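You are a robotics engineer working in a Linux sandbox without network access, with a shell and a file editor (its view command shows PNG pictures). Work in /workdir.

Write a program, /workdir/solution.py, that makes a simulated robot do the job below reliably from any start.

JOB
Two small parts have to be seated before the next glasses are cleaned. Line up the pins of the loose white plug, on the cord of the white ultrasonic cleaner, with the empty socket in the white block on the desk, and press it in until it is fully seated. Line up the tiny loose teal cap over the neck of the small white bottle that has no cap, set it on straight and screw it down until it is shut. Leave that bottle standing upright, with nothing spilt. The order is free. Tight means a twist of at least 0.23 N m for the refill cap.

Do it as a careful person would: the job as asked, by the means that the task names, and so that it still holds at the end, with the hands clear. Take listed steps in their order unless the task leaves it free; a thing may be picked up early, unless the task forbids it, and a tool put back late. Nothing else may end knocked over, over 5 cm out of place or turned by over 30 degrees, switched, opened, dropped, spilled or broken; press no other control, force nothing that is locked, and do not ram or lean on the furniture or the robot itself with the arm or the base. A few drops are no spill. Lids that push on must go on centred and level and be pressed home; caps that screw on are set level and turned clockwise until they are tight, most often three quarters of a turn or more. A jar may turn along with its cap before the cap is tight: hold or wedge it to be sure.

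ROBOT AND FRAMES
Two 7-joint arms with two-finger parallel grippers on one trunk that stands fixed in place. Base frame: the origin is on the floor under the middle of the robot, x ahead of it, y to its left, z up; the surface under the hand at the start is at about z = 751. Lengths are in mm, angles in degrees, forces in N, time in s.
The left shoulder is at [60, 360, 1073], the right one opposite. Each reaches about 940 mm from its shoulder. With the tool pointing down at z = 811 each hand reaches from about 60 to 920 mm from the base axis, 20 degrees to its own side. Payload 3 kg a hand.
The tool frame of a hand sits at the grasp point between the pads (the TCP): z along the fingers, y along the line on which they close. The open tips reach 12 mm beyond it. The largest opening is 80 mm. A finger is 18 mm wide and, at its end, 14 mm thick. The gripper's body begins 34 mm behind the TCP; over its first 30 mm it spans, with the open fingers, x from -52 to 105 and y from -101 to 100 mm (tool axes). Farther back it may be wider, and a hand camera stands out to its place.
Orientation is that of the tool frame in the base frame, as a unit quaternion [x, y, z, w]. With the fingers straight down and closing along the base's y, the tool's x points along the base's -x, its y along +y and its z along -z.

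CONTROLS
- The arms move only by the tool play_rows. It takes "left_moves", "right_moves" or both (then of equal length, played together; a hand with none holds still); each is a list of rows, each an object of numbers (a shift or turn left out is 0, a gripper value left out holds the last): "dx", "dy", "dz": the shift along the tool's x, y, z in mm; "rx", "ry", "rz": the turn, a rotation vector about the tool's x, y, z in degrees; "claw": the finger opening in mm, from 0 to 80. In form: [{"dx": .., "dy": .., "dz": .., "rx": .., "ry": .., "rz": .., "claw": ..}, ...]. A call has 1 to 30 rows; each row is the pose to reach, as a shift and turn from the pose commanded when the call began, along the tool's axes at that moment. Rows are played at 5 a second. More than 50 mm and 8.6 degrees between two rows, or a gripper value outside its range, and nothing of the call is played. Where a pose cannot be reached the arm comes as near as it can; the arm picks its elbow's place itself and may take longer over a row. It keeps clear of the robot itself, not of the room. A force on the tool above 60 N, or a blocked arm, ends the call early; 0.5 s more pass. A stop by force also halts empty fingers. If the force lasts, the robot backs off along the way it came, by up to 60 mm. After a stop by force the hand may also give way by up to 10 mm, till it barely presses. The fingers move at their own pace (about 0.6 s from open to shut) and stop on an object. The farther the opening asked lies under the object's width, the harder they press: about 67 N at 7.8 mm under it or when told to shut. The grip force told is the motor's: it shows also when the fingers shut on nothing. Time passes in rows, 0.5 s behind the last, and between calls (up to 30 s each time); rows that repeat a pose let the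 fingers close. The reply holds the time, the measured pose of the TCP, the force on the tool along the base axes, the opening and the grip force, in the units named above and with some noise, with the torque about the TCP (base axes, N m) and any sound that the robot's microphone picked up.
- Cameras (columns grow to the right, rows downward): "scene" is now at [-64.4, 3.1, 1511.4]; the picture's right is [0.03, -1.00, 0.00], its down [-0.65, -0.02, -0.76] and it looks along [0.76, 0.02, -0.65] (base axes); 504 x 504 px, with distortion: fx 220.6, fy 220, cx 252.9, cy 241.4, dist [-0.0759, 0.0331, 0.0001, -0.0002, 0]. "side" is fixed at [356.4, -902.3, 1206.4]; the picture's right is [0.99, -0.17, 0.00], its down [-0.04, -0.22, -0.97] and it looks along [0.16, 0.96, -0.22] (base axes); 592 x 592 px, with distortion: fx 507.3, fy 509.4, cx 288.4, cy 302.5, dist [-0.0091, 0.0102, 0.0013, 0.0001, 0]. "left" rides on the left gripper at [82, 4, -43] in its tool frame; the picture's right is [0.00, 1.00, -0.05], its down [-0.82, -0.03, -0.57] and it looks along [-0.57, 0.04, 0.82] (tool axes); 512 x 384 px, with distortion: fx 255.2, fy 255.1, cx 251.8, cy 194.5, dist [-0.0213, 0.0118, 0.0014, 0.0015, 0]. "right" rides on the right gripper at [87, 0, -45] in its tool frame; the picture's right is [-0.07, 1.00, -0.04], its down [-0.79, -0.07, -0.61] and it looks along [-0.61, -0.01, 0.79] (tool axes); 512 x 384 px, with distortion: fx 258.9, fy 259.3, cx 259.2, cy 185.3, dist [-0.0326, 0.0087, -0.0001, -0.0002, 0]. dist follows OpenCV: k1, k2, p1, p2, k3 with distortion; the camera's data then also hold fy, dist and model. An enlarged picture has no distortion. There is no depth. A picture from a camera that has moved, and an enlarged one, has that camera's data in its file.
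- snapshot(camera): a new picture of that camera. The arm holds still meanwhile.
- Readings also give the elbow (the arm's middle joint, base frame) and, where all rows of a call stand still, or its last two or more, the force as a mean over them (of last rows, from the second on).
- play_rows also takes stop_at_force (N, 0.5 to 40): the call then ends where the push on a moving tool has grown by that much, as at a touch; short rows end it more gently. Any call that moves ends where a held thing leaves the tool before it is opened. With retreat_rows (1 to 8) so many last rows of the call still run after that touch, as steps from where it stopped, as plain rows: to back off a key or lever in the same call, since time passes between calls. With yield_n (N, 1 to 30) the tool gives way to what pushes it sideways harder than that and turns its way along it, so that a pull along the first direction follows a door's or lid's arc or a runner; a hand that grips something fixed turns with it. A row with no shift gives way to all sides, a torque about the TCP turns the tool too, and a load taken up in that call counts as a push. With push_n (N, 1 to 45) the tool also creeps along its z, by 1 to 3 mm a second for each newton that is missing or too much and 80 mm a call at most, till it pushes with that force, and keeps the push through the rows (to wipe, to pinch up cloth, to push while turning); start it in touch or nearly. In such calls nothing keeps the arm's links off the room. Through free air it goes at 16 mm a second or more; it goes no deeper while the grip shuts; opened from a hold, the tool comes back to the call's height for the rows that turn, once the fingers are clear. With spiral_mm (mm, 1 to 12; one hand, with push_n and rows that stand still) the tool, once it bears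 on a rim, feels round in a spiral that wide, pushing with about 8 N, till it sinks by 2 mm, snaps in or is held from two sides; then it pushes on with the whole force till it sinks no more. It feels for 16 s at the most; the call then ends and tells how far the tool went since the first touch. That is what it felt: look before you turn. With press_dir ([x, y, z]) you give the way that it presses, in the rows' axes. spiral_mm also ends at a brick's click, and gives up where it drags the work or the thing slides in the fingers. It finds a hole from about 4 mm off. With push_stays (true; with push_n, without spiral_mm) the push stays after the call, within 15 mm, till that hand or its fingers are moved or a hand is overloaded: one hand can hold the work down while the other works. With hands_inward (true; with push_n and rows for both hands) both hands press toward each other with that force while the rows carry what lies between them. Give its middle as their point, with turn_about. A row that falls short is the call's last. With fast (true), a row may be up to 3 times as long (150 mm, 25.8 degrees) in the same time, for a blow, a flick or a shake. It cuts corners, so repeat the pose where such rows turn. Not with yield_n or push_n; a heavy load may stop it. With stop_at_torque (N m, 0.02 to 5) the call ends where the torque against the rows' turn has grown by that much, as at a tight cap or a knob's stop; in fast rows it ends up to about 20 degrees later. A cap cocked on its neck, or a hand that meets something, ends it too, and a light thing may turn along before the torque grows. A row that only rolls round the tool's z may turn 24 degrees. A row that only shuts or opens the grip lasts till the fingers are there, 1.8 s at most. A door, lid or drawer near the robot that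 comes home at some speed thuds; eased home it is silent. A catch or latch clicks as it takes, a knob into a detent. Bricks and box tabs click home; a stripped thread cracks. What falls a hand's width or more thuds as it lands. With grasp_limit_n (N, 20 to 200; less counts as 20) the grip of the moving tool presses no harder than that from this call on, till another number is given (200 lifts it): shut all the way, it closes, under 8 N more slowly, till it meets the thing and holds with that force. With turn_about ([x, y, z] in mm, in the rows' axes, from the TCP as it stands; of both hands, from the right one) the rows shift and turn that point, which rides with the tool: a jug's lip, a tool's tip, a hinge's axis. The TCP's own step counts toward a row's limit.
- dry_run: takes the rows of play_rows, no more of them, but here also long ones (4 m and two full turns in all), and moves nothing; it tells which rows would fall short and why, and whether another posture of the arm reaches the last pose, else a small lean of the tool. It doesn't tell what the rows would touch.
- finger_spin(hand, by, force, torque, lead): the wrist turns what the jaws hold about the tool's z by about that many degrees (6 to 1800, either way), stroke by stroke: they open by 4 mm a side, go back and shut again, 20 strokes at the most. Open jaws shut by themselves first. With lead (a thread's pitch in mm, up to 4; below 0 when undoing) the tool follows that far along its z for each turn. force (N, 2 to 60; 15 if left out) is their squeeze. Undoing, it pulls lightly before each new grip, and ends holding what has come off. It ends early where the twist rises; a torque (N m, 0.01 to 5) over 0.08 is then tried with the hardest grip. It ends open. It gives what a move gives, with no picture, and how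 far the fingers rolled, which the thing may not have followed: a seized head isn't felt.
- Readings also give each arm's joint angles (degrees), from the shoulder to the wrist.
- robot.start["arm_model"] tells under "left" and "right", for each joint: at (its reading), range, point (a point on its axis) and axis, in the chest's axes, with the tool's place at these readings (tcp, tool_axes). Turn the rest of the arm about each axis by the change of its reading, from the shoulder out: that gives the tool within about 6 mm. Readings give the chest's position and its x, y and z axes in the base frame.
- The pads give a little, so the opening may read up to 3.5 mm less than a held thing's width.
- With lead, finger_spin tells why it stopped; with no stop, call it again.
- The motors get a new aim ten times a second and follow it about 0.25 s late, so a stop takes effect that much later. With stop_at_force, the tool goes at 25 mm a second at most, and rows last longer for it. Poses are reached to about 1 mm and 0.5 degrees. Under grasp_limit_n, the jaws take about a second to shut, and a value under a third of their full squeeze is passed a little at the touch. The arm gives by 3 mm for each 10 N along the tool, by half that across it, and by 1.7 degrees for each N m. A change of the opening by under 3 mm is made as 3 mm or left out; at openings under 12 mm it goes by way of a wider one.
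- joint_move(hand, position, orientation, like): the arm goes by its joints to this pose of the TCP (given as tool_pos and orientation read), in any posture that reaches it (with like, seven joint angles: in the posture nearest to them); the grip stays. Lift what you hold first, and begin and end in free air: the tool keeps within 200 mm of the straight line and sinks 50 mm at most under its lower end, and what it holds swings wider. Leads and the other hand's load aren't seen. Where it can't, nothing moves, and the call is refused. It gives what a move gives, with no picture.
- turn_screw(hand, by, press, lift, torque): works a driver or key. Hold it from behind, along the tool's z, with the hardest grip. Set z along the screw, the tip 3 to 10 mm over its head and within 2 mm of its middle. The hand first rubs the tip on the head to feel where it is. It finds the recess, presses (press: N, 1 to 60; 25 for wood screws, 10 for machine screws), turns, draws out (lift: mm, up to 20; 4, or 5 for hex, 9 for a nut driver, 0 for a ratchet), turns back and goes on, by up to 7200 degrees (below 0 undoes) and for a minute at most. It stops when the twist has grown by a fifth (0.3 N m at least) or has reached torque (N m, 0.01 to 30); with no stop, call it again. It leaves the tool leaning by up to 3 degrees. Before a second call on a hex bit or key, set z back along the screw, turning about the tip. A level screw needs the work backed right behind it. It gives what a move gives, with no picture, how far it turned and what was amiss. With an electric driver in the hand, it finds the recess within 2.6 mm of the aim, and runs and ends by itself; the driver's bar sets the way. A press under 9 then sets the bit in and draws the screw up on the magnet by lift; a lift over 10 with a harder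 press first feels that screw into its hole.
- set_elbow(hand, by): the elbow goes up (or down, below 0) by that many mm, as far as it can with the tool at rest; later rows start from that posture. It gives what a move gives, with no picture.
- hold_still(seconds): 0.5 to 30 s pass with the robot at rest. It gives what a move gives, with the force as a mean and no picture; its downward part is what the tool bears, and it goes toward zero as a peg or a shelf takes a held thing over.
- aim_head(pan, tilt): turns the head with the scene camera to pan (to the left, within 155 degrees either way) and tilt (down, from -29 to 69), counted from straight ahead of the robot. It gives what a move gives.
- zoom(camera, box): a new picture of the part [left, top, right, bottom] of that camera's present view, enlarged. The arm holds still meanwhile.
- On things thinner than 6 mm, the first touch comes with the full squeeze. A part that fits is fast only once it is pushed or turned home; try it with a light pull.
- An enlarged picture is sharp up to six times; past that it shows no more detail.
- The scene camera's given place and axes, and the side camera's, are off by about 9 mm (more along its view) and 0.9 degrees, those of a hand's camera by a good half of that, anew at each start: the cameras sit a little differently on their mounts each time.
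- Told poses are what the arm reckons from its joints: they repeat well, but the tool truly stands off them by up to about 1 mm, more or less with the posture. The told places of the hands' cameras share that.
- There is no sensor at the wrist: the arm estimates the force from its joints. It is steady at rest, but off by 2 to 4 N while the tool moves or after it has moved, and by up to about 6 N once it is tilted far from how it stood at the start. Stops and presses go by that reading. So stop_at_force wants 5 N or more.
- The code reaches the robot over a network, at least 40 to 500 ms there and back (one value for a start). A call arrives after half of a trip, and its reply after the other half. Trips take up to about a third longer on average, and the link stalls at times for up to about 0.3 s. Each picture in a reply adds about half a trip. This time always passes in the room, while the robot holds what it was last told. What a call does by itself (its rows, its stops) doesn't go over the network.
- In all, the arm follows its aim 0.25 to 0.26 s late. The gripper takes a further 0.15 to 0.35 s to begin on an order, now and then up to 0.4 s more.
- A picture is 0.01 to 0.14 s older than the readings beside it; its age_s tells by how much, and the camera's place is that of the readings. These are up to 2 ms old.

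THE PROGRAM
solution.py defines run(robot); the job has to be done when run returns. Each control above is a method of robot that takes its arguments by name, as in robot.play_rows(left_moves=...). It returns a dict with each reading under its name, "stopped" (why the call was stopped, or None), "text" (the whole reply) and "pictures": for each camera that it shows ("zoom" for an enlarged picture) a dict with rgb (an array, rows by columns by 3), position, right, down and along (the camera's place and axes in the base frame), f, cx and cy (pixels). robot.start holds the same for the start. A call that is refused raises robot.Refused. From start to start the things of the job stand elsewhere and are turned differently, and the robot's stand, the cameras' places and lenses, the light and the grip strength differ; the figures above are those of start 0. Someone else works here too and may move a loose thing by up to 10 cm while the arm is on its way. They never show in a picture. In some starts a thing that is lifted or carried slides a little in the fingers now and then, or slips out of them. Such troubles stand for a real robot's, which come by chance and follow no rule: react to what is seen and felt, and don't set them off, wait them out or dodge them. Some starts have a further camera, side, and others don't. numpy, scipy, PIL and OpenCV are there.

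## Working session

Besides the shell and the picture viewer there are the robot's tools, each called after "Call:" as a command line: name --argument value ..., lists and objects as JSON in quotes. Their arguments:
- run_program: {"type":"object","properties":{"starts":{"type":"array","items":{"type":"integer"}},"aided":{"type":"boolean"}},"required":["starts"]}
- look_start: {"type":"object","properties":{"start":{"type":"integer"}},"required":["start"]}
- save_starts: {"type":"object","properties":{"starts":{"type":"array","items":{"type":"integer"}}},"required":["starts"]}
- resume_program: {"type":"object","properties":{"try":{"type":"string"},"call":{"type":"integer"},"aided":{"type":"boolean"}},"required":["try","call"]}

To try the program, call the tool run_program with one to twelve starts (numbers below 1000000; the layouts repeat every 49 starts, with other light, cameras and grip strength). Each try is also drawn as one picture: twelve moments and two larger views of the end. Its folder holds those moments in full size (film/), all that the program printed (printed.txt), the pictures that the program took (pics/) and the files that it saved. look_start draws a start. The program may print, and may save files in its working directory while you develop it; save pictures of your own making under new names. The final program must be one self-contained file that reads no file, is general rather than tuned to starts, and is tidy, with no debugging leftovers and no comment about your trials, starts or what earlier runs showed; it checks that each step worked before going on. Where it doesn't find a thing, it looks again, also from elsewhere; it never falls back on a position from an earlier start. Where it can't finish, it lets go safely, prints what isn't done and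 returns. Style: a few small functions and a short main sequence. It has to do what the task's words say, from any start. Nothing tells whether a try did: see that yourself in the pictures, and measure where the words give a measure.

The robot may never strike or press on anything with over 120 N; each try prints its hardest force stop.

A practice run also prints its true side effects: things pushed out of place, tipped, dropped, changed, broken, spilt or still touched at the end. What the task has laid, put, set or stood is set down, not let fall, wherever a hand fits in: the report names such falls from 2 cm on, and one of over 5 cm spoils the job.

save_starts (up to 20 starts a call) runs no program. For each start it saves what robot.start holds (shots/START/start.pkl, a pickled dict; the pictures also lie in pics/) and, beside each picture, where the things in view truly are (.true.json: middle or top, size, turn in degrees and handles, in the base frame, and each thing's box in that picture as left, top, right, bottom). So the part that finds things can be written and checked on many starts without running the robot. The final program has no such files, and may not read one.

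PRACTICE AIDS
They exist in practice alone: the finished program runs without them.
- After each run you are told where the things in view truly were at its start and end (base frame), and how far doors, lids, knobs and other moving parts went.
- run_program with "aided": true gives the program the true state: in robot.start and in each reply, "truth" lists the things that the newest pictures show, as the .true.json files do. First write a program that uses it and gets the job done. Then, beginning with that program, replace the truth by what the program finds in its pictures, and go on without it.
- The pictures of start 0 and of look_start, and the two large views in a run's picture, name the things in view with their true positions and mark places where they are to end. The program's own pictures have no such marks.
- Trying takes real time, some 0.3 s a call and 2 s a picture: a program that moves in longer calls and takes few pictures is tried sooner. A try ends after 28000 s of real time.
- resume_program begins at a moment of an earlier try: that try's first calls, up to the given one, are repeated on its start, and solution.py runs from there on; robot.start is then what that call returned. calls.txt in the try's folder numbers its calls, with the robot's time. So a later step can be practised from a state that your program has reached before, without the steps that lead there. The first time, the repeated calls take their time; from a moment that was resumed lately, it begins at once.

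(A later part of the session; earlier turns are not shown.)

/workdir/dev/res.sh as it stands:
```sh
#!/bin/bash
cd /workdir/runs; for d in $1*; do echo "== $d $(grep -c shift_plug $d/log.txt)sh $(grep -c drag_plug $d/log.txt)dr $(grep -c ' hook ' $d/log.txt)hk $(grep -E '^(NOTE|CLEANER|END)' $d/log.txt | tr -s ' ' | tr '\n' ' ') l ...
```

Call:
run_program --starts '[405,420,417,376,377,378,379,381,382,383,384,385]' --aided true

```text
start 405: the program ran to its end; ended at 5691 s after 3734 calls; force stops 0; side effects: none; picture: runs/081_start405/film.png
truly, at the start (base frame, mm): ultrasonic cleaner plug middle [746.0, -56.0, 762.0], turned -43.0 degrees; socket middle [909.0, -231.0, 821.0], turned -93.0 degrees; refill bottle middle [535.0, 182.0, 793.0], turned -49.0 degrees; cleaner start button middle [679.0, 116.0, 825.0], slid to -0.0 (shut 0.0, open 2.0); cleaner lid middle [743.0, 173.0, 834.0], turned to -0.0 degrees (shut 0.0, open 98.0); refill cap middle [527.0, -88.0, 748.0], turned -54.0 degrees; ultrasonic cleaner cord middle [748.0, -60.0, 771.0]; ultrasonic cleaner middle [732.0, 174.0, 784.0], turned -93.0 degrees
truly, at the end (base frame, mm): ultrasonic cleaner plug middle [680.0, -96.0, 761.0], turned 31.0 degrees; socket middle [909.0, -231.0, 821.0], turned -93.0 degrees; refill bottle middle [536.0, 183.0, 793.0], turned -49.0 degrees; measuring jug middle [547.0, 569.0, 814.0], turned -93.0 degrees
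truly, parts that move: cleaner start button slides from 0 (shut) to 2 (open) mm: -0 at the start, -0 to -0 on the way, -0 at the end; cleaner lid turns from 0 (shut) to 98 (open) degrees: -0 at the start, -0 to -0 on the way, -0 at the end; reading glasses left temple turns from 84 (shut) to 0 (open) degrees: 0 at the start, 0 to 0 on the way, 0 at the end; reading glasses right temple turns from 88 (shut) to 0 (open) degrees: 0 at the start, 0 to 0 on the way, 0 at the end; desk lamp switch slides from 0 (shut) to 2 (open) mm: -0 at the start, -0 to -0 on the way, -0 at the end; top pedestal drawer slides from 0 (shut) to 455 (open) mm: 0 at the start, 0 to 0 on the way, 0 at the end; computer power button slides from 0 (shut) to 2 (open) mm: -0 at the start, -0 to -0 on the way, -0 at the end; middle pedestal drawer slides from 0 (shut) to 455 (open) mm: 0 at the start, 0 to 0 on the way, 0 at the end
plug_in, try 1: the plug could not be laid within reach
plug_in, try 2: the plug could not be laid within reach
plug_in, try 3: the plug could not be laid within reach
plug_in, try 4: the plug could not be laid within reach
plug_in, try 5: the plug could not be laid within reach
plug_in, try 6: the plug could not be laid within reach
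plug_in, try 7: the plug could not be laid within reach
plug_in, try 8: the plug could not be laid within reach
plug_in, try 9: the plug could not be laid within reach
plug_in, try 10: the plug could not be laid within reach
plug_in, try 11: the plug could not be laid within reach
plug_in, try 12: the plug could not be laid within reach
Not done: the plug is not seated in the socket.

start 420: the program ran to its end; ended at 5749 s after 3172 calls; force stops 0; side effects: none; picture: runs/081_start420/film.png
truly, at the start (base frame, mm): ultrasonic cleaner plug middle [786.0, 75.0, 760.0], turned -25.0 degrees; socket middle [921.0, -96.0, 819.0], turned -87.0 degrees; refill bottle middle [417.0, -42.0, 791.0], turned 52.0 degrees; keyboard middle [912.0, 215.0, 1028.0], turned -92.0 degrees; cleaner start button middle [659.0, 227.0, 823.0], slid to -0.0 (shut 0.0, open 2.0); cleaner lid middle [717.0, 290.0, 832.0], turned to -0.0 degrees (shut 0.0, open 98.0); ultrasonic cleaner middle [706.0, 289.0, 781.0], turned -87.0 degrees
truly, at the end (base frame, mm): ultrasonic cleaner plug middle [731.0, 47.0, 760.0], turned -11.0 degrees; socket middle [921.0, -96.0, 819.0], turned -87.0 degrees; refill bottle middle [416.0, -45.0, 791.0], turned 52.0 degrees; refill cap middle [632.0, 584.0, 840.0], turned -100.0 degrees; measuring jug middle [484.0, 665.0, 811.0], turned -87.0 degrees
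truly, parts that move: cleaner start button slides from 0 (shut) to 2 (open) mm: -0 at the start, -0 to -0 on the way, -0 at the end; cleaner lid turns from 0 (shut) to 98 (open) degrees: -0 at the start, -0 to -0 on the way, -0 at the end; reading glasses left temple turns from 84 (shut) to 0 (open) degrees: 0 at the start, 0 to 0 on the way, 0 at the end; desk lamp switch slides from 0 (shut) to 2 (open) mm: -0 at the start, -0 to -0 on the way, -0 at the end; reading glasses right temple turns from 88 (shut) to 0 (open) degrees: 0 at the start, 0 to 0 on the way, 0 at the end; computer power button slides from 0 (shut) to 2 (open) mm: -0 at the start, -0 to -0 on the way, -0 at the end; top pedestal drawer slides from 0 (shut) to 455 (open) mm: 0 at the start, 0 to 0 on the way, 0 at the end; middle pedestal drawer slides from 0 (shut) to 455 (open) mm: 0 at the start, 0 to 0 on the way, 0 at the end
plug_in, try 1: the plug could not be laid within reach
plug_in, try 2: the plug could not be laid within reach
plug_in, try 3: what the hand carried slipped out or got caught
plug_in, try 4: the plug could not be laid within reach
plug_in, try 5: the plug could not be laid within reach
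plug_in, try 6: the plug could not be laid within reach
plug_in, try 7: what the hand carried slipped out or got caught
plug_in, try 8: the plug could not be laid within reach
plug_in, try 9: what the hand carried slipped out or got caught
plug_in, try 10: what the hand carried slipped out or got caught
plug_in, try 11: the plug could not be laid within reach
plug_in, try 12: the plug could not be laid within reach
Not done: the plug is not seated in the socket.

start 417: the program ran to its end; ended at 3946 s after 2659 calls; force stops 0; side effects: none; picture: runs/081_start417/film.png
truly, at the start (base frame, mm): ultrasonic cleaner plug middle [729.0, 26.0, 774.0], turned 14.0 degrees; socket middle [938.0, -104.0, 831.0], turned -89.0 degrees; refill bottle middle [540.0, 94.0, 803.0], turned -149.0 degrees; cleaner start button middle [683.0, 226.0, 835.0], slid to -0.0 (shut 0.0, open 2.0); cleaner lid middle [743.0, 287.0, 844.0], turned to -0.0 degrees (shut 0.0, open 98.0); ultrasonic cleaner middle [732.0, 287.0, 794.0], turned -89.0 degrees; refill cap middle [562.0, -10.0, 759.0], turned -76.0 degrees; keyboard middle [924.0, 221.0, 1040.0], turned -87.0 degrees
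truly, at the end (base frame, mm): ultrasonic cleaner plug middle [745.0, -53.0, 770.0], turned 43.0 degrees; socket middle [938.0, -104.0, 831.0], turned -89.0 degrees; refill bottle middle [542.0, 96.0, 803.0], turned -150.0 degrees; measuring jug middle [461.0, 658.0, 824.0], turned -127.0 degrees
truly, parts that move: cleaner start button slides from 0 (shut) to 2 (open) mm: -0 at the start, -0 to -0 on the way, -0 at the end; cleaner lid turns from 0 (shut) to 98 (open) degrees: -0 at the start, -0 to -0 on the way, -0 at the end; reading glasses left temple turns from 84 (shut) to 0 (open) degrees: 0 at the start, 0 to 0 on the way, 0 at the end; desk lamp switch slides from 0 (shut) to 2 (open) mm: -0 at the start, -0 to -0 on the way, -0 at the end; reading glasses right temple turns from 88 (shut) to 0 (open) degrees: 0 at the start, 0 to 0 on the way, 0 at the end; top pedestal drawer slides from 0 (shut) to 455 (open) mm: 0 at the start, 0 to 0 on the way, 0 at the end; middle pedestal drawer slides from 0 (shut) to 455 (open) mm: 0 at the start, 0 to 0 on the way, 0 at the end; computer power button slides from 0 (shut) to 2 (open) mm: -0 at the start, -0 to -0 on the way, -0 at the end
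plug_in, try 1: what the hand carried slipped out or got caught
plug_in, try 2: what the hand carried slipped out or got caught
plug_in, try 3: what the hand carried slipped out or got caught
plug_in, try 4: the plug could not be laid within reach
plug_in, try 5: the plug was not found
plug_in, try 6: what the hand carried slipped out or got caught
plug_in, try 7: the plug could not be laid within reach
plug_in, try 8: what the hand carried slipped out or got caught
plug_in, try 9: what the hand carried slipped out or got caught
plug_in, try 10: what the hand carried slipped out or got caught
plug_in, try 11: what the hand carried slipped out or got caught
plug_in, try 12: what the hand carried slipped out or got caught
Not done: the plug is not seated in the socket.

start 376: the program ran to its end; ended at 3772 s after 2156 calls; force stops 0; side effects: none; picture: runs/081_start376/film.png
truly, at the start (base frame, mm): ultrasonic cleaner plug middle [865.0, 48.0, 763.0], turned -113.0 degrees; socket middle [830.0, -145.0, 820.0], turned -90.0 degrees; refill bottle middle [387.0, 273.0, 792.0], turned 150.0 degrees; cleaner lid middle [647.0, 251.0, 833.0], turned to -0.0 degrees (shut 0.0, open 98.0); cleaner start button middle [585.0, 192.0, 824.0], slid to -0.0 (shut 0.0, open 2.0); keyboard middle [825.0, 180.0, 1029.0], turned -88.0 degrees; ultrasonic cleaner middle [636.0, 251.0, 783.0], turned -90.0 degrees; refill cap middle [447.0, -33.0, 748.0], turned -123.0 degrees; refill cap middle [591.0, 545.0, 841.0], turned -145.0 degrees; empty refill bottle middle [591.0, 545.0, 794.0], turned -145.0 degrees; ultrasonic cleaner cord middle [726.0, 69.0, 801.0]; reading glasses middle [780.0, 152.0, 763.0], turned -84.0 degrees; lens brush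 middle [726.0, 482.0, 748.0], turned -11.0 degrees
truly, at the end (base frame, mm): ultrasonic cleaner plug middle [599.0, -129.0, 758.0], turned 157.0 degrees; socket middle [830.0, -145.0, 820.0], turned -90.0 degrees; refill bottle middle [387.0, 273.0, 792.0], turned 142.0 degrees; refill cap middle [591.0, 545.0, 841.0], turned -145.0 degrees; refill cap middle [387.0, 273.0, 840.0], turned 50.0 degrees; measuring jug middle [429.0, 675.0, 813.0], turned -97.0 degrees
truly, parts that move: cleaner lid turns from 0 (shut) to 98 (open) degrees: -0 at the start, -0 to -0 on the way, -0 at the end; cleaner start button slides from 0 (shut) to 2 (open) mm: -0 at the start, -0 to -0 on the way, -0 at the end; reading glasses left temple turns from 84 (shut) to 0 (open) degrees: 0 at the start, 0 to 0 on the way, 0 at the end; reading glasses right temple turns from 88 (shut) to 0 (open) degrees: 0 at the start, 0 to 0 on the way, 0 at the end; desk lamp switch slides from 0 (shut) to 2 (open) mm: -0 at the start, -0 to -0 on the way, -0 at the end; computer power button slides from 0 (shut) to 2 (open) mm: -0 at the start, -0 to -0 on the way, -0 at the end; top pedestal drawer slides from 0 (shut) to 455 (open) mm: 0 at the start, 0 to 0 on the way, 0 at the end; middle pedestal drawer slides from 0 (shut) to 455 (open) mm: 0 at the start, 0 to 0 on the way, 0 at the end
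plug_in, try 1: what the hand carried slipped out or got caught
plug_in, try 2: the plug was not found
plug_in, try 3: what the hand carried slipped out or got caught
plug_in, try 4: the fingers missed what they should take
plug_in, try 5: what the hand carried slipped out or got caught
plug_in, try 6: the plug could not be laid within reach
plug_in, try 7: what the hand carried slipped out or got caught
plug_in, try 8: what the hand carried slipped out or got caught
plug_in, try 9: what the hand carried slipped out or got caught
plug_in, try 10: what the hand carried slipped out or got caught
plug_in, try 11: what the hand carried slipped out or got caught
plug_in, try 12: the pins did not find the holes
Not done: the plug is not seated in the socket.

start 377: the program ran to its end; ended at 755 s after 466 calls; force stops 0; side effects: none; picture: runs/081_start377/film.png
truly, at the start (base frame, mm): ultrasonic cleaner plug middle [809.0, 5.0, 775.0], turned 139.0 degrees; socket middle [827.0, -176.0, 832.0], turned -88.0 degrees; refill bottle middle [385.0, 151.0, 804.0], turned -31.0 degrees; keyboard middle [810.0, 148.0, 1041.0], turned -86.0 degrees; cleaner lid middle [629.0, 212.0, 845.0], turned to -0.0 degrees (shut 0.0, open 98.0); cleaner start button middle [569.0, 150.0, 836.0], slid to -0.0 (shut 0.0, open 2.0); ultrasonic cleaner middle [618.0, 212.0, 794.0], turned -88.0 degrees; refill cap middle [542.0, 505.0, 853.0], turned -132.0 degrees; reading glasses middle [770.0, 118.0, 774.0], turned -80.0 degrees; lens brush middle [646.0, 421.0, 760.0], turned -57.0 degrees; computer power button middle [934.0, 285.0, 898.0], slid to -0.0 (shut 0.0, open 2.0); computer mouse middle [981.0, 6.0, 1046.0], turned -132.0 degrees; reading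 glasses right temple middle [841.0, 192.0, 773.0], turned to 0.0 degrees (shut 88.0, open 0.0); empty refill bottle middle [542.0, 505.0, 805.0], turned -132.0 degrees; ultrasonic cleaner cord middle [767.0, 22.0, 772.0]
truly, at the end (base frame, mm): ultrasonic cleaner plug middle [814.0, -177.0, 832.0], turned -88.0 degrees; socket middle [827.0, -176.0, 832.0], turned -88.0 degrees; refill bottle middle [387.0, 152.0, 804.0], turned -30.0 degrees; refill cap middle [542.0, 505.0, 853.0], turned -132.0 degrees; measuring jug middle [386.0, 530.0, 824.0], turned -147.0 degrees; empty refill bottle middle [542.0, 505.0, 805.0], turned -132.0 degrees
truly, parts that move: cleaner lid turns from 0 (shut) to 98 (open) degrees: -0 at the start, -0 to -0 on the way, -0 at the end; cleaner start button slides from 0 (shut) to 2 (open) mm: -0 at the start, -0 to -0 on the way, -0 at the end; computer power button slides from 0 (shut) to 2 (open) mm: -0 at the start, -0 to -0 on the way, -0 at the end; reading glasses right temple turns from 88 (shut) to 0 (open) degrees: 0 at the start, 0 to 0 on the way, 0 at the end; reading glasses left temple turns from 84 (shut) to 0 (open) degrees: 0 at the start, 0 to 0 on the way, 0 at the end; desk lamp switch slides from 0 (shut) to 2 (open) mm: -0 at the start, -0 to -0 on the way, -0 at the end; monitor screen turns from 0 (shut) to 15 (open) degrees: -0 at the start, -0 to -0 on the way, -0 at the end; top pedestal drawer slides from 0 (shut) to 455 (open) mm: 0 at the start, 0 to 0 on the way, 0 at the end
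shut_bottle, try 1: what the hand carried slipped out or got caught

start 378: the program ran to its end; ended at 497 s after 357 calls; force stops 0; side effects: none; picture: runs/081_start378/film.png
truly, at the start (base frame, mm): ultrasonic cleaner plug middle [621.0, -62.0, 765.0], turned 112.0 degrees; socket middle [822.0, -270.0, 823.0], turned -91.0 degrees; refill bottle middle [435.0, 224.0, 795.0], turned -4.0 degrees; keyboard middle [823.0, 55.0, 1031.0], turned -89.0 degrees; cleaner lid middle [646.0, 129.0, 836.0], turned to -0.0 degrees (shut 0.0, open 98.0); cleaner start button middle [583.0, 71.0, 827.0], slid to -0.0 (shut 0.0, open 2.0); ultrasonic cleaner middle [635.0, 130.0, 785.0], turned -91.0 degrees; refill cap middle [595.0, 440.0, 843.0], turned -105.0 degrees; lens brush middle [645.0, 350.0, 750.0], turned -31.0 degrees; refill cap middle [452.0, -146.0, 750.0], turned -62.0 degrees; empty refill bottle middle [595.0, 440.0, 796.0], turned -105.0 degrees; reading glasses middle [776.0, 27.0, 767.0], turned -83.0 degrees; ultrasonic cleaner cord middle [687.0, -68.0, 768.0]; monitor screen middle [949.0, 443.0, 1250.0], turned to -0.0 degrees (shut 0.0, open 15.0); reading glasses right temple middle [857.0, 102.0, 766.0], turned to 0.0 degrees (shut 88.0, open 0.0); monitor middle [988.0, 443.0, 1111.0], turned -91.0 degrees
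truly, at the end (base frame, mm): ultrasonic cleaner plug middle [808.0, -270.0, 823.0], turned -93.0 degrees; socket middle [822.0, -270.0, 823.0], turned -91.0 degrees; refill bottle middle [438.0, 226.0, 795.0], turned -14.0 degrees; measuring jug middle [462.0, 539.0, 815.0], turned -123.0 degrees; refill cap middle [595.0, 440.0, 843.0], turned -105.0 degrees; refill cap middle [438.0, 226.0, 842.0], turned 108.0 degrees
truly, parts that move: cleaner lid turns from 0 (shut) to 98 (open) degrees: -0 at the start, -0 to -0 on the way, -0 at the end; cleaner start button slides from 0 (shut) to 2 (open) mm: -0 at the start, -0 to -0 on the way, -0 at the end; monitor screen turns from 0 (shut) to 15 (open) degrees: -0 at the start, -0 to -0 on the way, -0 at the end; reading glasses right temple turns from 88 (shut) to 0 (open) degrees: 0 at the start, 0 to 0 on the way, 0 at the end; reading glasses left temple turns from 84 (shut) to 0 (open) degrees: 0 at the start, 0 to 0 on the way, 0 at the end; desk lamp switch slides from 0 (shut) to 2 (open) mm: -0 at the start, -0 to -0 on the way, -0 at the end; computer power button slides from 0 (shut) to 2 (open) mm: -0 at the start, -0 to -0 on the way, -0 at the end; top pedestal drawer slides from 0 (shut) to 455 (open) mm: 0 at the start, 0 to 0 on the way, 0 at the end

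start 379: the program ran to its end; ended at 4150 s after 2722 calls; force stops 0; side effects: none; picture: runs/081_start379/film.png
truly, at the start (base frame, mm): ultrasonic cleaner plug middle [695.0, -87.0, 767.0], turned -55.0 degrees; socket middle [924.0, -294.0, 828.0], turned -96.0 degrees; refill bottle middle [580.0, 120.0, 800.0], turned -47.0 degrees; cleaner start button middle [713.0, 65.0, 832.0], slid to -0.0 (shut 0.0, open 2.0); cleaner lid middle [781.0, 118.0, 841.0], turned to -0.0 degrees (shut 0.0, open 98.0); refill cap middle [565.0, -131.0, 755.0], turned -38.0 degrees; ultrasonic cleaner middle [770.0, 120.0, 790.0], turned -96.0 degrees; refill cap middle [745.0, 414.0, 849.0], turned -135.0 degrees; keyboard middle [951.0, 30.0, 1037.0], turned -94.0 degrees
truly, at the end (base frame, mm): ultrasonic cleaner plug middle [758.0, -162.0, 767.0], turned 40.0 degrees; socket middle [924.0, -294.0, 828.0], turned -96.0 degrees; refill bottle middle [582.0, 120.0, 800.0], turned -45.0 degrees; measuring jug middle [607.0, 525.0, 820.0], turned -96.0 degrees
truly, parts that move: cleaner start button slides from 0 (shut) to 2 (open) mm: -0 at the start, -0 to -0 on the way, -0 at the end; cleaner lid turns from 0 (shut) to 98 (open) degrees: -0 at the start, -0 to -0 on the way, -0 at the end; reading glasses left temple turns from 84 (shut) to 0 (open) degrees: 0 at the start, 0 to 0 on the way, 0 at the end; reading glasses right temple turns from 88 (shut) to 0 (open) degrees: 0 at the start, 0 to 0 on the way, 0 at the end; top pedestal drawer slides from 0 (shut) to 455 (open) mm: 0 at the start, 0 to 0 on the way, 0 at the end; middle pedestal drawer slides from 0 (shut) to 455 (open) mm: 0 at the start, 0 to 0 on the way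, 0 at the end; desk lamp switch slides from 0 (shut) to 2 (open) mm: -0 at the start, -0 to -0 on the way, -0 at the end; computer power button slides from 0 (shut) to 2 (open) mm: -0 at the start, -0 to -0 on the way, -0 at the end
plug_in, try 1: the plug was not found
plug_in, try 2: the plug was not found
plug_in, try 3: the plug was not found
plug_in, try 4: the plug could not be laid within reach
plug_in, try 5: the plug could not be laid within reach
plug_in, try 6: the plug could not be laid within reach
plug_in, try 7: the plug could not be laid within reach
plug_in, try 8: the plug was not found
plug_in, try 9: the plug could not be laid within reach
plug_in, try 10: the plug could not be laid within reach
plug_in, try 11: the plug could not be laid within reach
plug_in, try 12: the plug was not found
Not done: the plug is not seated in the socket.

start 381: the program ran to its end; ended at 527 s after 357 calls; force stops 0; side effects: none; picture: runs/081_start381/film.png
truly, at the start (base frame, mm): ultrasonic cleaner plug middle [582.0, 20.0, 764.0], turned 59.0 degrees; socket middle [783.0, -135.0, 823.0], turned -93.0 degrees; refill bottle middle [387.0, 156.0, 795.0], turned -125.0 degrees; keyboard middle [791.0, 190.0, 1032.0], turned -91.0 degrees; cleaner start button middle [551.0, 211.0, 827.0], slid to -0.0 (shut 0.0, open 2.0); cleaner lid middle [615.0, 268.0, 836.0], turned to -0.0 degrees (shut 0.0, open 98.0); ultrasonic cleaner middle [604.0, 268.0, 785.0], turned -93.0 degrees; ultrasonic cleaner cord middle [612.0, 25.0, 753.0]; refill cap middle [402.0, 3.0, 750.0], turned -138.0 degrees; reading glasses middle [750.0, 163.0, 765.0], turned -85.0 degrees
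truly, at the end (base frame, mm): ultrasonic cleaner plug middle [770.0, -134.0, 823.0], turned -93.0 degrees; socket middle [783.0, -135.0, 823.0], turned -93.0 degrees; refill bottle middle [389.0, 159.0, 795.0], turned -127.0 degrees; refill cap middle [565.0, 564.0, 844.0], turned -138.0 degrees
truly, parts that move: cleaner start button slides from 0 (shut) to 2 (open) mm: -0 at the start, -0 to -0 on the way, -0 at the end; cleaner lid turns from 0 (shut) to 98 (open) degrees: -0 at the start, -0 to -0 on the way, -0 at the end; reading glasses left temple turns from 84 (shut) to 0 (open) degrees: 0 at the start, 0 to 0 on the way, 0 at the end; desk lamp switch slides from 0 (shut) to 2 (open) mm: -0 at the start, -0 to -0 on the way, -0 at the end; reading glasses right temple turns from 88 (shut) to 0 (open) degrees: 0 at the start, 0 to 0 on the way, 0 at the end; computer power button slides from 0 (shut) to 2 (open) mm: -0 at the start, -0 to -0 on the way, -0 at the end; top pedestal drawer slides from 0 (shut) to 455 (open) mm: 0 at the start, 0 to 0 on the way, 0 at the end; middle pedestal drawer slides from 0 (shut) to 455 (open) mm: 0 at the start, 0 to 0 on the way, 0 at the end

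start 382: the program ran to its end; ended at 660 s after 425 calls; force stops 0; side effects: none; picture: runs/081_start382/film.png
truly, at the start (base frame, mm): ultrasonic cleaner plug middle [790.0, -41.0, 769.0], turned -148.0 degrees; socket middle [968.0, -255.0, 831.0], turned -94.0 degrees; refill bottle middle [471.0, 142.0, 803.0], turned -128.0 degrees; cleaner start button middle [747.0, 97.0, 835.0], slid to -0.0 (shut 0.0, open 2.0); cleaner lid middle [812.0, 153.0, 844.0], turned to -0.0 degrees (shut 0.0, open 98.0); ultrasonic cleaner middle [801.0, 153.0, 794.0], turned -94.0 degrees; keyboard middle [986.0, 69.0, 1040.0], turned -92.0 degrees; refill cap middle [588.0, -105.0, 759.0], turned -75.0 degrees; refill cap middle [772.0, 469.0, 852.0], turned -113.0 degrees; ultrasonic cleaner cord middle [834.0, -29.0, 804.0]
truly, at the end (base frame, mm): ultrasonic cleaner plug middle [954.0, -254.0, 831.0], turned -94.0 degrees; socket middle [968.0, -255.0, 831.0], turned -94.0 degrees; refill bottle middle [473.0, 144.0, 803.0], turned -128.0 degrees
truly, parts that move: cleaner start button slides from 0 (shut) to 2 (open) mm: -0 at the start, -0 to -0 on the way, -0 at the end; cleaner lid turns from 0 (shut) to 98 (open) degrees: -0 at the start, -0 to -0 on the way, -0 at the end; reading glasses left temple turns from 84 (shut) to 0 (open) degrees: 0 at the start, 0 to 0 on the way, 0 at the end; desk lamp switch slides from 0 (shut) to 2 (open) mm: -0 at the start, -0 to -0 on the way, -0 at the end; reading glasses right temple turns from 88 (shut) to 0 (open) degrees: 0 at the start, 0 to 0 on the way, 0 at the end; computer power button slides from 0 (shut) to 2 (open) mm: -0 at the start, -0 to -0 on the way, -0 at the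 end; monitor screen turns from 0 (shut) to 15 (open) degrees: -0 at the start, -0 to -0 on the way, -0 at the end; top pedestal drawer slides from 0 (shut) to 455 (open) mm: 0 at the start, 0 to 0 on the way, 0 at the end
plug_in, try 1: the fingers missed what they should take

start 383: the program ran to its end; ended at 589 s after 377 calls; force stops 0; side effects: none; picture: runs/081_start383/film.png
truly, at the start (base frame, mm): ultrasonic cleaner plug middle [699.0, 27.0, 773.0], turned 74.0 degrees; socket middle [984.0, -152.0, 830.0], turned -90.0 degrees; refill bottle middle [555.0, 117.0, 802.0], turned 36.0 degrees; cleaner start button middle [739.0, 185.0, 834.0], slid to -0.0 (shut 0.0, open 2.0); refill cap middle [607.0, -40.0, 757.0], turned -94.0 degrees; cleaner lid middle [801.0, 245.0, 843.0], turned to -0.0 degrees (shut 0.0, open 98.0); ultrasonic cleaner middle [790.0, 245.0, 792.0], turned -90.0 degrees
truly, at the end (base frame, mm): ultrasonic cleaner plug middle [970.0, -151.0, 830.0], turned -91.0 degrees; socket middle [984.0, -152.0, 830.0], turned -90.0 degrees; refill bottle middle [558.0, 119.0, 802.0], turned 34.0 degrees; measuring jug middle [543.0, 626.0, 822.0], turned -104.0 degrees
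truly, parts that move: cleaner start button slides from 0 (shut) to 2 (open) mm: -0 at the start, -0 to -0 on the way, -0 at the end; cleaner lid turns from 0 (shut) to 98 (open) degrees: -0 at the start, -0 to -0 on the way, -0 at the end; reading glasses left temple turns from 84 (shut) to 0 (open) degrees: 0 at the start, 0 to 0 on the way, 0 at the end; desk lamp switch slides from 0 (shut) to 2 (open) mm: -0 at the start, -0 to -0 on the way, -0 at the end; reading glasses right temple turns from 88 (shut) to 0 (open) degrees: 0 at the start, 0 to 0 on the way, 0 at the end; top pedestal drawer slides from 0 (shut) to 455 (open) mm: 0 at the start, 0 to 0 on the way, 0 at the end; middle pedestal drawer slides from 0 (shut) to 455 (open) mm: 0 at the start, 0 to 0 on the way, 0 at the end

start 384: the program ran to its end; ended at 530 s after 361 calls; force stops 0; side effects: none; picture: runs/081_start384/film.png
truly, at the start (base frame, mm): ultrasonic cleaner plug middle [607.0, 96.0, 779.0], turned 48.0 degrees; socket middle [862.0, -67.0, 836.0], turned -87.0 degrees; refill bottle middle [417.0, 281.0, 808.0], turned 127.0 degrees; cleaner start button middle [596.0, 254.0, 840.0], slid to -0.0 (shut 0.0, open 2.0); cleaner lid middle [654.0, 317.0, 850.0], turned to -0.0 degrees (shut 0.0, open 98.0); ultrasonic cleaner middle [643.0, 317.0, 799.0], turned -87.0 degrees; keyboard middle [837.0, 257.0, 1045.0], turned -85.0 degrees; refill cap middle [578.0, 613.0, 857.0], turned -141.0 degrees; empty refill bottle middle [578.0, 613.0, 810.0], turned -141.0 degrees; refill cap middle [476.0, 40.0, 764.0], turned -44.0 degrees; lens brush middle [698.0, 485.0, 764.0], turned -51.0 degrees
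truly, at the end (base frame, mm): ultrasonic cleaner plug middle [848.0, -67.0, 836.0], turned -88.0 degrees; socket middle [862.0, -67.0, 836.0], turned -87.0 degrees; refill bottle middle [416.0, 283.0, 808.0], turned 128.0 degrees; refill cap middle [416.0, 283.0, 856.0], turned 136.0 degrees; refill cap middle [578.0, 613.0, 857.0], turned -141.0 degrees
truly, parts that move: cleaner start button slides from 0 (shut) to 2 (open) mm: -0 at the start, -0 to -0 on the way, -0 at the end; cleaner lid turns from 0 (shut) to 98 (open) degrees: -0 at the start, -0 to -0 on the way, -0 at the end; reading glasses left temple turns from 84 (shut) to 0 (open) degrees: 0 at the start, 0 to 0 on the way, 0 at the end; desk lamp switch slides from 0 (shut) to 2 (open) mm: -0 at the start, -0 to -0 on the way, -0 at the end; reading glasses right temple turns from 88 (shut) to 0 (open) degrees: 0 at the start, 0 to 0 on the way, 0 at the end; computer power button slides from 0 (shut) to 2 (open) mm: -0 at the start, -0 to -0 on the way, -0 at the end; top pedestal drawer slides from 0 (shut) to 455 (open) mm: 0 at the start, 0 to 0 on the way, 0 at the end; middle pedestal drawer slides from 0 (shut) to 455 (open) mm: 0 at the start, 0 to 0 on the way, 0 at the end

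start 385: the program ran to its end; ended at 848 s after 613 calls; force stops 0; side effects: none; picture: runs/081_start385/film.png
truly, at the start (base frame, mm): ultrasonic cleaner plug middle [761.0, -4.0, 778.0], turned 20.0 degrees; socket middle [904.0, -199.0, 836.0], turned -93.0 degrees; refill bottle middle [540.0, 263.0, 807.0], turned 150.0 degrees; refill cap middle [681.0, 500.0, 856.0], turned -142.0 degrees; refill cap middle [538.0, -59.0, 763.0], turned -90.0 degrees; cleaner lid middle [737.0, 205.0, 849.0], turned to -0.0 degrees (shut 0.0, open 98.0); cleaner start button middle [673.0, 148.0, 839.0], slid to -0.0 (shut 0.0, open 2.0); ultrasonic cleaner cord middle [747.0, -35.0, 772.0]; ultrasonic cleaner middle [726.0, 205.0, 798.0], turned -93.0 degrees; empty refill bottle middle [681.0, 500.0, 809.0], turned -142.0 degrees; keyboard middle [940.0, 142.0, 1045.0], turned -96.0 degrees
truly, at the end (base frame, mm): ultrasonic cleaner plug middle [890.0, -198.0, 835.0], turned -93.0 degrees; socket middle [904.0, -199.0, 836.0], turned -93.0 degrees; refill bottle middle [542.0, 261.0, 807.0], turned 148.0 degrees; refill cap middle [542.0, 261.0, 855.0], turned -64.0 degrees; measuring jug middle [543.0, 638.0, 828.0], turned -78.0 degrees; refill cap middle [681.0, 500.0, 856.0], turned -142.0 degrees
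truly, parts that move: cleaner lid turns from 0 (shut) to 98 (open) degrees: -0 at the start, -0 to -0 on the way, -0 at the end; cleaner start button slides from 0 (shut) to 2 (open) mm: -0 at the start, -0 to -0 on the way, -0 at the end; reading glasses left temple turns from 84 (shut) to 0 (open) degrees: 0 at the start, 0 to 0 on the way, 0 at the end; desk lamp switch slides from 0 (shut) to 2 (open) mm: -0 at the start, -0 to -0 on the way, -0 at the end; reading glasses right temple turns from 88 (shut) to 0 (open) degrees: 0 at the start, 0 to 0 on the way, 0 at the end; computer power button slides from 0 (shut) to 2 (open) mm: -0 at the start, -0 to -0 on the way, -0 at the end; top pedestal drawer slides from 0 (shut) to 455 (open) mm: 0 at the start, 0 to 0 on the way, 0 at the end; middle pedestal drawer slides from 0 (shut) to 455 (open) mm: 0 at the start, 0 to 0 on the way, 0 at the end
shut_bottle, try 1: what the hand carried slipped out or got caught
shut_bottle, try 2: what the hand carried slipped out or got caught
```

```bash
cd /workdir; dev/res.sh 081 | grep "^=="; cat dev/s3.py; for k in 405 420; do echo "=== $k"; grep -E "plan_|shift_plug|drag_plug|fit_plug|insert_plug" runs/081_start$k/log.txt | grep -v "plan_plugging  NONE" | sed -E 's/\[[ 0-9.-]{25,}\]//' | tr -s ' ' | cut -c1-150 | head -24; done
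```

```text
== 081_start376 21sh 1dr 1hk NOTE CAP [ 0. 0. 48.] PLUG [-231. 16. -62.] CLEANER moved [-10. -2. 0.] END 3766.5  leant: thud:0
== 081_start377 0sh 1dr 1hk NOTE CAP [ 0. 0. 47.] PLUG [-13. -1. 0.] CLEANER moved [-5. -8. 0.] END 749.7  leant: thud:1
== 081_start378 0sh 0dr 1hk NOTE CAP [ 0. 0. 47.] PLUG [-14. 0. 0.] CLEANER moved [0. 0. 0.] END 494.2  leant: thud:0
== 081_start379 32sh 0dr 1hk NOTE CAP [ 0. 0. 47.] PLUG [-166. 132. -61.] CLEANER moved [0. 0. 0.] END 4145.8  leant: thud:0
== 081_start381 0sh 0dr 2hk NOTE CAP [ 0. 0. 47.] PLUG [-13. 1. 0.] CLEANER moved [0. 0. 0.] END 523.2  leant: thud:0
== 081_start382 1sh 0dr 2hk NOTE CAP [ 0. 0. 48.] PLUG [-14. 1. 0.] CLEANER moved [1. 2. 0.] END 655.8  leant: thud:0
== 081_start383 0sh 0dr 2hk NOTE CAP [ 0. 0. 47.] PLUG [-14. 1. 0.] CLEANER moved [0. 0. 0.] END 584.6  leant: thud:0
== 081_start384 0sh 0dr 1hk NOTE CAP [ 0. 0. 48.] PLUG [-14. 0. 0.] CLEANER moved [0. 0. 0.] END 526.3  leant: thud:0
== 081_start385 0sh 0dr 3hk NOTE CAP [ 0. 0. 48.] PLUG [-14. 1. -1.] CLEANER moved [0. 0. 0.] END 844.5  leant: thud:2
== 081_start405 48sh 0dr 1hk NOTE CAP [ 0. 0. 47.] PLUG [-229. 135. -60.] CLEANER moved [0. 0. 0.] END 5687.0  leant: thud:0
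== 081_start417 32sh 0dr 2hk NOTE CAP [ 0. 0. 48.] PLUG [-193. 51. -61.] CLEANER moved [0. 0. 0.] END 3942.2  leant: thud:0
== 081_start420 39sh 0dr 1hk NOTE CAP [ 0. 0. 47.] PLUG [-190. 143. -59.] CLEANER moved [0. 0. 0.] END 5742.4  leant: thud:0
# s3.py RUN...: one line per plug move, and top views of each state
exec(open('/workdir/dev/ds.py').read())
import re
ims=[]; N=8
def top(P,c):
    im=np.full((230,200,3),40,np.uint8); im[-1]=im[:,-1]=128
    px=lambda p:np.c_[(320-p[:,1])/2,(80-p[:,0])/2].astype(np.int32)
    for n in ('cleaner','block','glasses','shelf'): cv2.rectangle(im,*map(tuple,px(np.array(Room().boxes[n]))),(90,90,90))
    for j,part in sorted(enumerate(PLUG),key=lambda a:apply(P,a[1])[:,2].mean()): cv2.fillConvexPoly(im,cv2.convexHull(px(apply(P,part))),(255,255,255) if j<2 else (200,100,255))
    for i in np.argsort(c[:,2]): cv2.circle(im,tuple(px(c)[i]),1,cv2.applyColorMap(np.uint8([[min(255,max(0,c[i,2]*2+30))]]),cv2.COLORMAP_JET)[0,0].tolist(),-1)
    return im
for r in runs(*sys.argv[1:]):
    if not os.path.exists(f"/workdir/runs/{r}/data.pkl"): continue
    D=load(r); out=r+':'; L=open(f'/workdir/runs/{r}/long.txt').read().split('\n'); gap=''
    for l in L:
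        m=re.search(r' gap ([\d.]+) ',l)
        if m: gap=m[1]
        for pat,fmt in ((r'#(\d+) fit_plug .*z\[.* (\S+) *\].*share (\S+)','\n  #{} z{} fit {}'),(r'plan_(pl|sh|st|d)\w+ Plan\((\S+) (\w)',' {}({}{})'),(r'plan_.*(\{.*\})','{}'),(r'heard: (snap|thud)',' *{}*'),(r'in hand (\S+)',' h{}'),(r'confirm plug (\S+)',' c{}'),(r'TROUBLE \S+ (.{0,24})',' !{} g'+gap),(r'(shift|drag|insert|press)_plug  ',' {}'),(r'^  (touch|spiral|in) ([-\d.]+) ',' {}{}'),(r'CLEANER moved (.*)','\n  cleaner {}'),(r'^(Traceback|REFUSED)',' {}'),(r'^NOTE (.*)',' {}')):
            m=re.search(pat,l)
            if m: out+=fmt.format(*m.groups())
        m=re.search(r'unwinding (\S+)\.\d+ off (\S+) score (\S+)',l)
        if m and ' turn ' not in out.split('\n')[-1]: out+=' turn {} off {} sc {}'.format(*m.groups())
    print(out)
    row=[label(top(inverse(D['desk'])@e['plug'],apply(inverse(D['desk']),e['r'])),r[9:]+':%d'%i) for i,e in enumerate(D.get("cord",[])) if "plug" in e][:int(os.environ.get("N",8))]
    ims+=row+[np.zeros((2,2),np.uint8)]*0
sheet(ims,N)
=== 405
#89 fit_plug [742.1 -59.4 771.2] z[-0.31 -0.34 0.89] h137 share 0.93 n4 sc 111 (6s)
#94 plan_plugging Plan(-5.04 right [ 868.3 -227.7 821.3] z[ 1. -0.05 -0. ] h-3) {side^ l27 r10 h0.8 a4 w108} 
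#94 plan_shifting Plan(0.76 right [ 701.7 -112.8 851.7] z[-0.02 0.21 -0.98] h-85) {side l17 r4 h0.6 a0 w36} 
#128 shift_plug 
#160 fit_plug [730.7 -84.8 764.8] z[ 0.82 -0.45 0.35] h151 share 0.94 n4 sc 136 (5s)
#165 plan_stretching Plan(1.31 right [ 711.7 -233.1 852.7] z[-0.02 0.47 -0.88] h-95) {END l14 r-84 h0.0 a0 w114} (10s)
#202 shift_plug 
#234 fit_plug [ 709.6 -172.4 763.3] z[0.15 0.93 0.33] h-99 share 0.86 n4 sc 126 (5s)
#238 plan_shifting Plan(-0.82 right [ 716.2 -251.2 828.2] z[ 0.02 0.83 -0.56] h79) {END l13 r-84 h0.0 a-0 w-1} 
#268 shift_plug 
#301 fit_plug [ 716.5 -160.2 764.7] z[0.23 0.89 0.39] h-105 share 0.93 n4 sc 132 
#306 plan_shifting Plan(-0.61 right [ 715.3 -239.5 826.5] z[ 0.1 0.84 -0.54] h74) {END l17 r-84 h0.0 a-0 w-1} 
#338 shift_plug 
#375 fit_plug [ 722.2 -146.2 765. ] z[0.31 0.88 0.35] h-110 share 0.96 n4 sc 132 (5s)
#380 plan_shifting Plan(-0.61 right [ 712.3 -222.9 827.8] z[ 0.19 0.81 -0.55] h68) {END l15 r-84 h0.0 a0 w-2} 
#413 shift_plug 
#445 fit_plug [ 728.6 -133.2 764.9] z[0.4 0.84 0.37] h-117 share 0.96 n4 sc 134 
#450 plan_shifting Plan(-0.37 right [ 654.7 -194.6 827.5] z[ 0.44 0.71 -0.55] h50) {END l16 r-84 h0.0 a0 w-14} 
#483 shift_plug 
#517 fit_plug [ 701.6 -107.2 765.9] z[0.59 0.71 0.39] h-132 share 0.93 n4 sc 131 (5s)
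#521 plan_shifting Plan(-0.53 right [ 661.8 -166.6 820.3] z[ 0.46 0.59 -0.67] h50) {END l19 r-48 h0.0 a0 w2} 
#555 shift_plug 
#590 fit_plug [715.3 -93.1 765.9] z[0.69 0.62 0.38] h-139 share 0.93 n4 sc 128 (5s)
#595 plan_shifting Plan(-0.77 right [ 656.1 -153.8 837.7] z[ 0.31 0.47 -0.83] h38) {END l8 r-60 h0.0 a0 w-2} 
=== 420
#92 fit_plug [784.8 71.1 768.5] z[-0.18 -0.39 0.9 ] h154 share 0.96 n4 sc 76 (6s)
#98 plan_plugging Plan(-3.81 right [881.5 -97.9 818.7] z[ 1. 0.04 -0. ] h2) {side^ l25 r-5 h0.1 a-0 w130} 
#98 plan_shifting Plan(0.33 right [724.7 -2.7 836.6] z[ 0.14 0.51 -0.85] h34) {END l34 r-24 h0.0 a0 w60} 
#130 shift_plug 
#166 fit_plug [772.9 63.5 767.3] z[0.81 0. 0.59] h178 share 0.93 n4 sc 84 
#172 plan_shifting Plan(-1.08 left [681.7 -26.5 829.6] z[ 0.34 0.54 -0.77] h43) {END l7 r-60 h0.0 a-0 w45} 
#205 shift_plug 
#240 fit_plug [752.3 47.7 764.8] z[0.83 0.27 0.49] h-168 share 0.95 n4 sc 99 
#246 plan_shifting Plan(-0.36 left [668.1 -59.3 814.5] z[ 0.45 0.76 -0.46] h47) {END l10 r-60 h0.0 a0 w35} 
#280 shift_plug 
#316 fit_plug [752.2 54.1 764.9] z[0.85 0.15 0.5 ] h-176 share 0.94 n4 sc 93 
#322 plan_shifting Plan(-0.44 left [662.5 -52.8 814.5] z[ 0.45 0.76 -0.46] h47) {END l10 r-60 h0.0 a0 w43} 
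#356 shift_plug 
#398 fit_plug [756.2 59.9 765. ] z[0.86 0.05 0.5 ] h177 share 0.92 n4 sc 84 
#404 plan_shifting Plan(-0.86 left [658.8 -46.2 814.5] z[ 0.47 0.75 -0.46] h45) {END l10 r-60 h0.0 a0 w48} 
#436 shift_plug 
#469 fit_plug [742.3 52. 764.7] z[0.86 0.14 0.49] h-176 share 0.94 n4 sc 99 (5s)
#475 plan_shifting Plan(-0.35 left [675.1 -46.4 821.2] z[ 0.56 0.65 -0.5 ] h43) {END l25 r-84 h0.0 a0 w39} 
#508 shift_plug 
#545 fit_plug [754.5 43.2 764.9] z[0.81 0.33 0.49] h-164 share 0.94 n4 sc 104 (5s)
#551 plan_shifting Plan(0.06 left [669.2 -60. 814.5] z[ 0.45 0.76 -0.46] h47) {END l10 r-60 h0.0 a-0 w31} 
#585 shift_plug 
#620 fit_plug [751.2 52.1 764.9] z[0.84 0.19 0.5 ] h-173 share 0.95 n4 sc 96 (5s)
#626 plan_shifting Plan(-0.38 left [661.1 -56.8 814.5] z[ 0.45 0.76 -0.46] h47) {END l10 r-60 h0.0 a0 w40} 
```

```bash
cd /workdir && python dev/s3.py 081_start405 081_start420 081_start417 081_start376 081_start379 > /tmp/s3.txt; awk '/^081/{n=0} {n++; if(n<=8) print}' /tmp/s3.txt | cut -c1-210 | tail -24
```

```text
081_start417:
  #93 z0.66 fit 0.92 pl(-9.25r){side^ l60 r-22 h3.7 a-8 w111} sh(0.73r){END l25 r-36 h0.0 a0 w48} c0.92 c0.9 shift
  #167 z0.37 fit 0.92 sh(-1.08r){END l16 r-84 h0.0 a0 w26} c0.93 c0.95 !what the hand carried sl g58.4
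  #240 z0.43 fit 0.90 sh(-0.93r){END l6 r-60 h0.0 a-0 w30} c0.92 c0.89 shift
  #307 z0.34 fit 0.84 sh(-1.21r){END l14 r-84 h0.0 a0 w22} c0.9 c0.92 shift
  #382 z0.43 fit 0.88 sh(-1.22r){END l32 r-96 h0.0 a0 w12} c0.96 c0.96 !what the hand carried sl g58.4
  #456 z0.5 fit 0.94 sh(-0.97r){END l38 r-96 h0.0 a0 w15} c0.92 c0.93 shift
  #524 z0.35 fit 0.89 sh(-0.72r){END l3 r-72 h0.0 a-0 w7} c0.97 c0.93 !what the hand carried sl g58.4
081_start376:
  #97 z0.98 fit 0.88 d(1.58r) drag
  #154 z0.71 fit 0.85 pl(0.42r){side^ l33 r4 h0.0 a0 w-77} c0.89 c0.88 !what the hand carried sl g51.8 !the plug was not found  g51.8
  #266 z0.24 fit 0.82 sh(-1.07l){END l20 r96 h0.0 a0 w6} c0.91 c0.91 !what the hand carried sl g58.0
  #339 z0.34 fit 0.92 sh(-0.51r){END l2 r72 h0.0 a0 w-18} c0.95 c0.91 shift
  #412 z0. fit 0.91 sh(-0.29l){END l6 r84 h0.0 a-0 w7} c0.94 c0.91 shift
  #486 z0.5 fit 0.86 sh(-0.47l){END l4 r60 h0.0 a0 w-10} c0.94 c0.9 shift
  #562 z0.61 fit 0.89 pl(-4.26r){side l44 r45 h1.3 a0 w143} c0.94 c0.93 !the fingers missed what  g51.5
081_start379:
  #86 z0.36 fit 0.84 st(1.27r){END l15 r-84 h0.0 a-0 w136} c0.96 c0.97 shift
  #157 z0.33 fit 0.78 sh(-0.09r){END l47 r-24 h0.0 a0 w-10} c0.96 c0.96 shift
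  #225 z0.33 fit 0.85 sh(-0.76r){END l34 r-36 h0.0 a0 w-2} c0.92 c0.93 shift !the plug was not found  g58.0 !the plug was not found  g58.0 !the plug was not found  g58.0
  #404 z0.32 fit 0.82 sh(0.34r){END l23 r-48 h0.0 a-0 w-2} c0.98 c0.97 shift
  #471 z0.33 fit 0.90 sh(-0.12r){END l23 r-48 h0.0 a0 w10} c0.98 c0.96 shift
  #546 z0.35 fit 0.80 sh(-0.57r){END l38 r-108 h0.0 a0 w-1} c0.99 c0.98 shift
  #619 z0.35 fit 0.76 sh(-0.97r){END l26 r-96 h0.0 a0 w-1} c0.98 c0.99 shift !the plug could not be la g58.3
```

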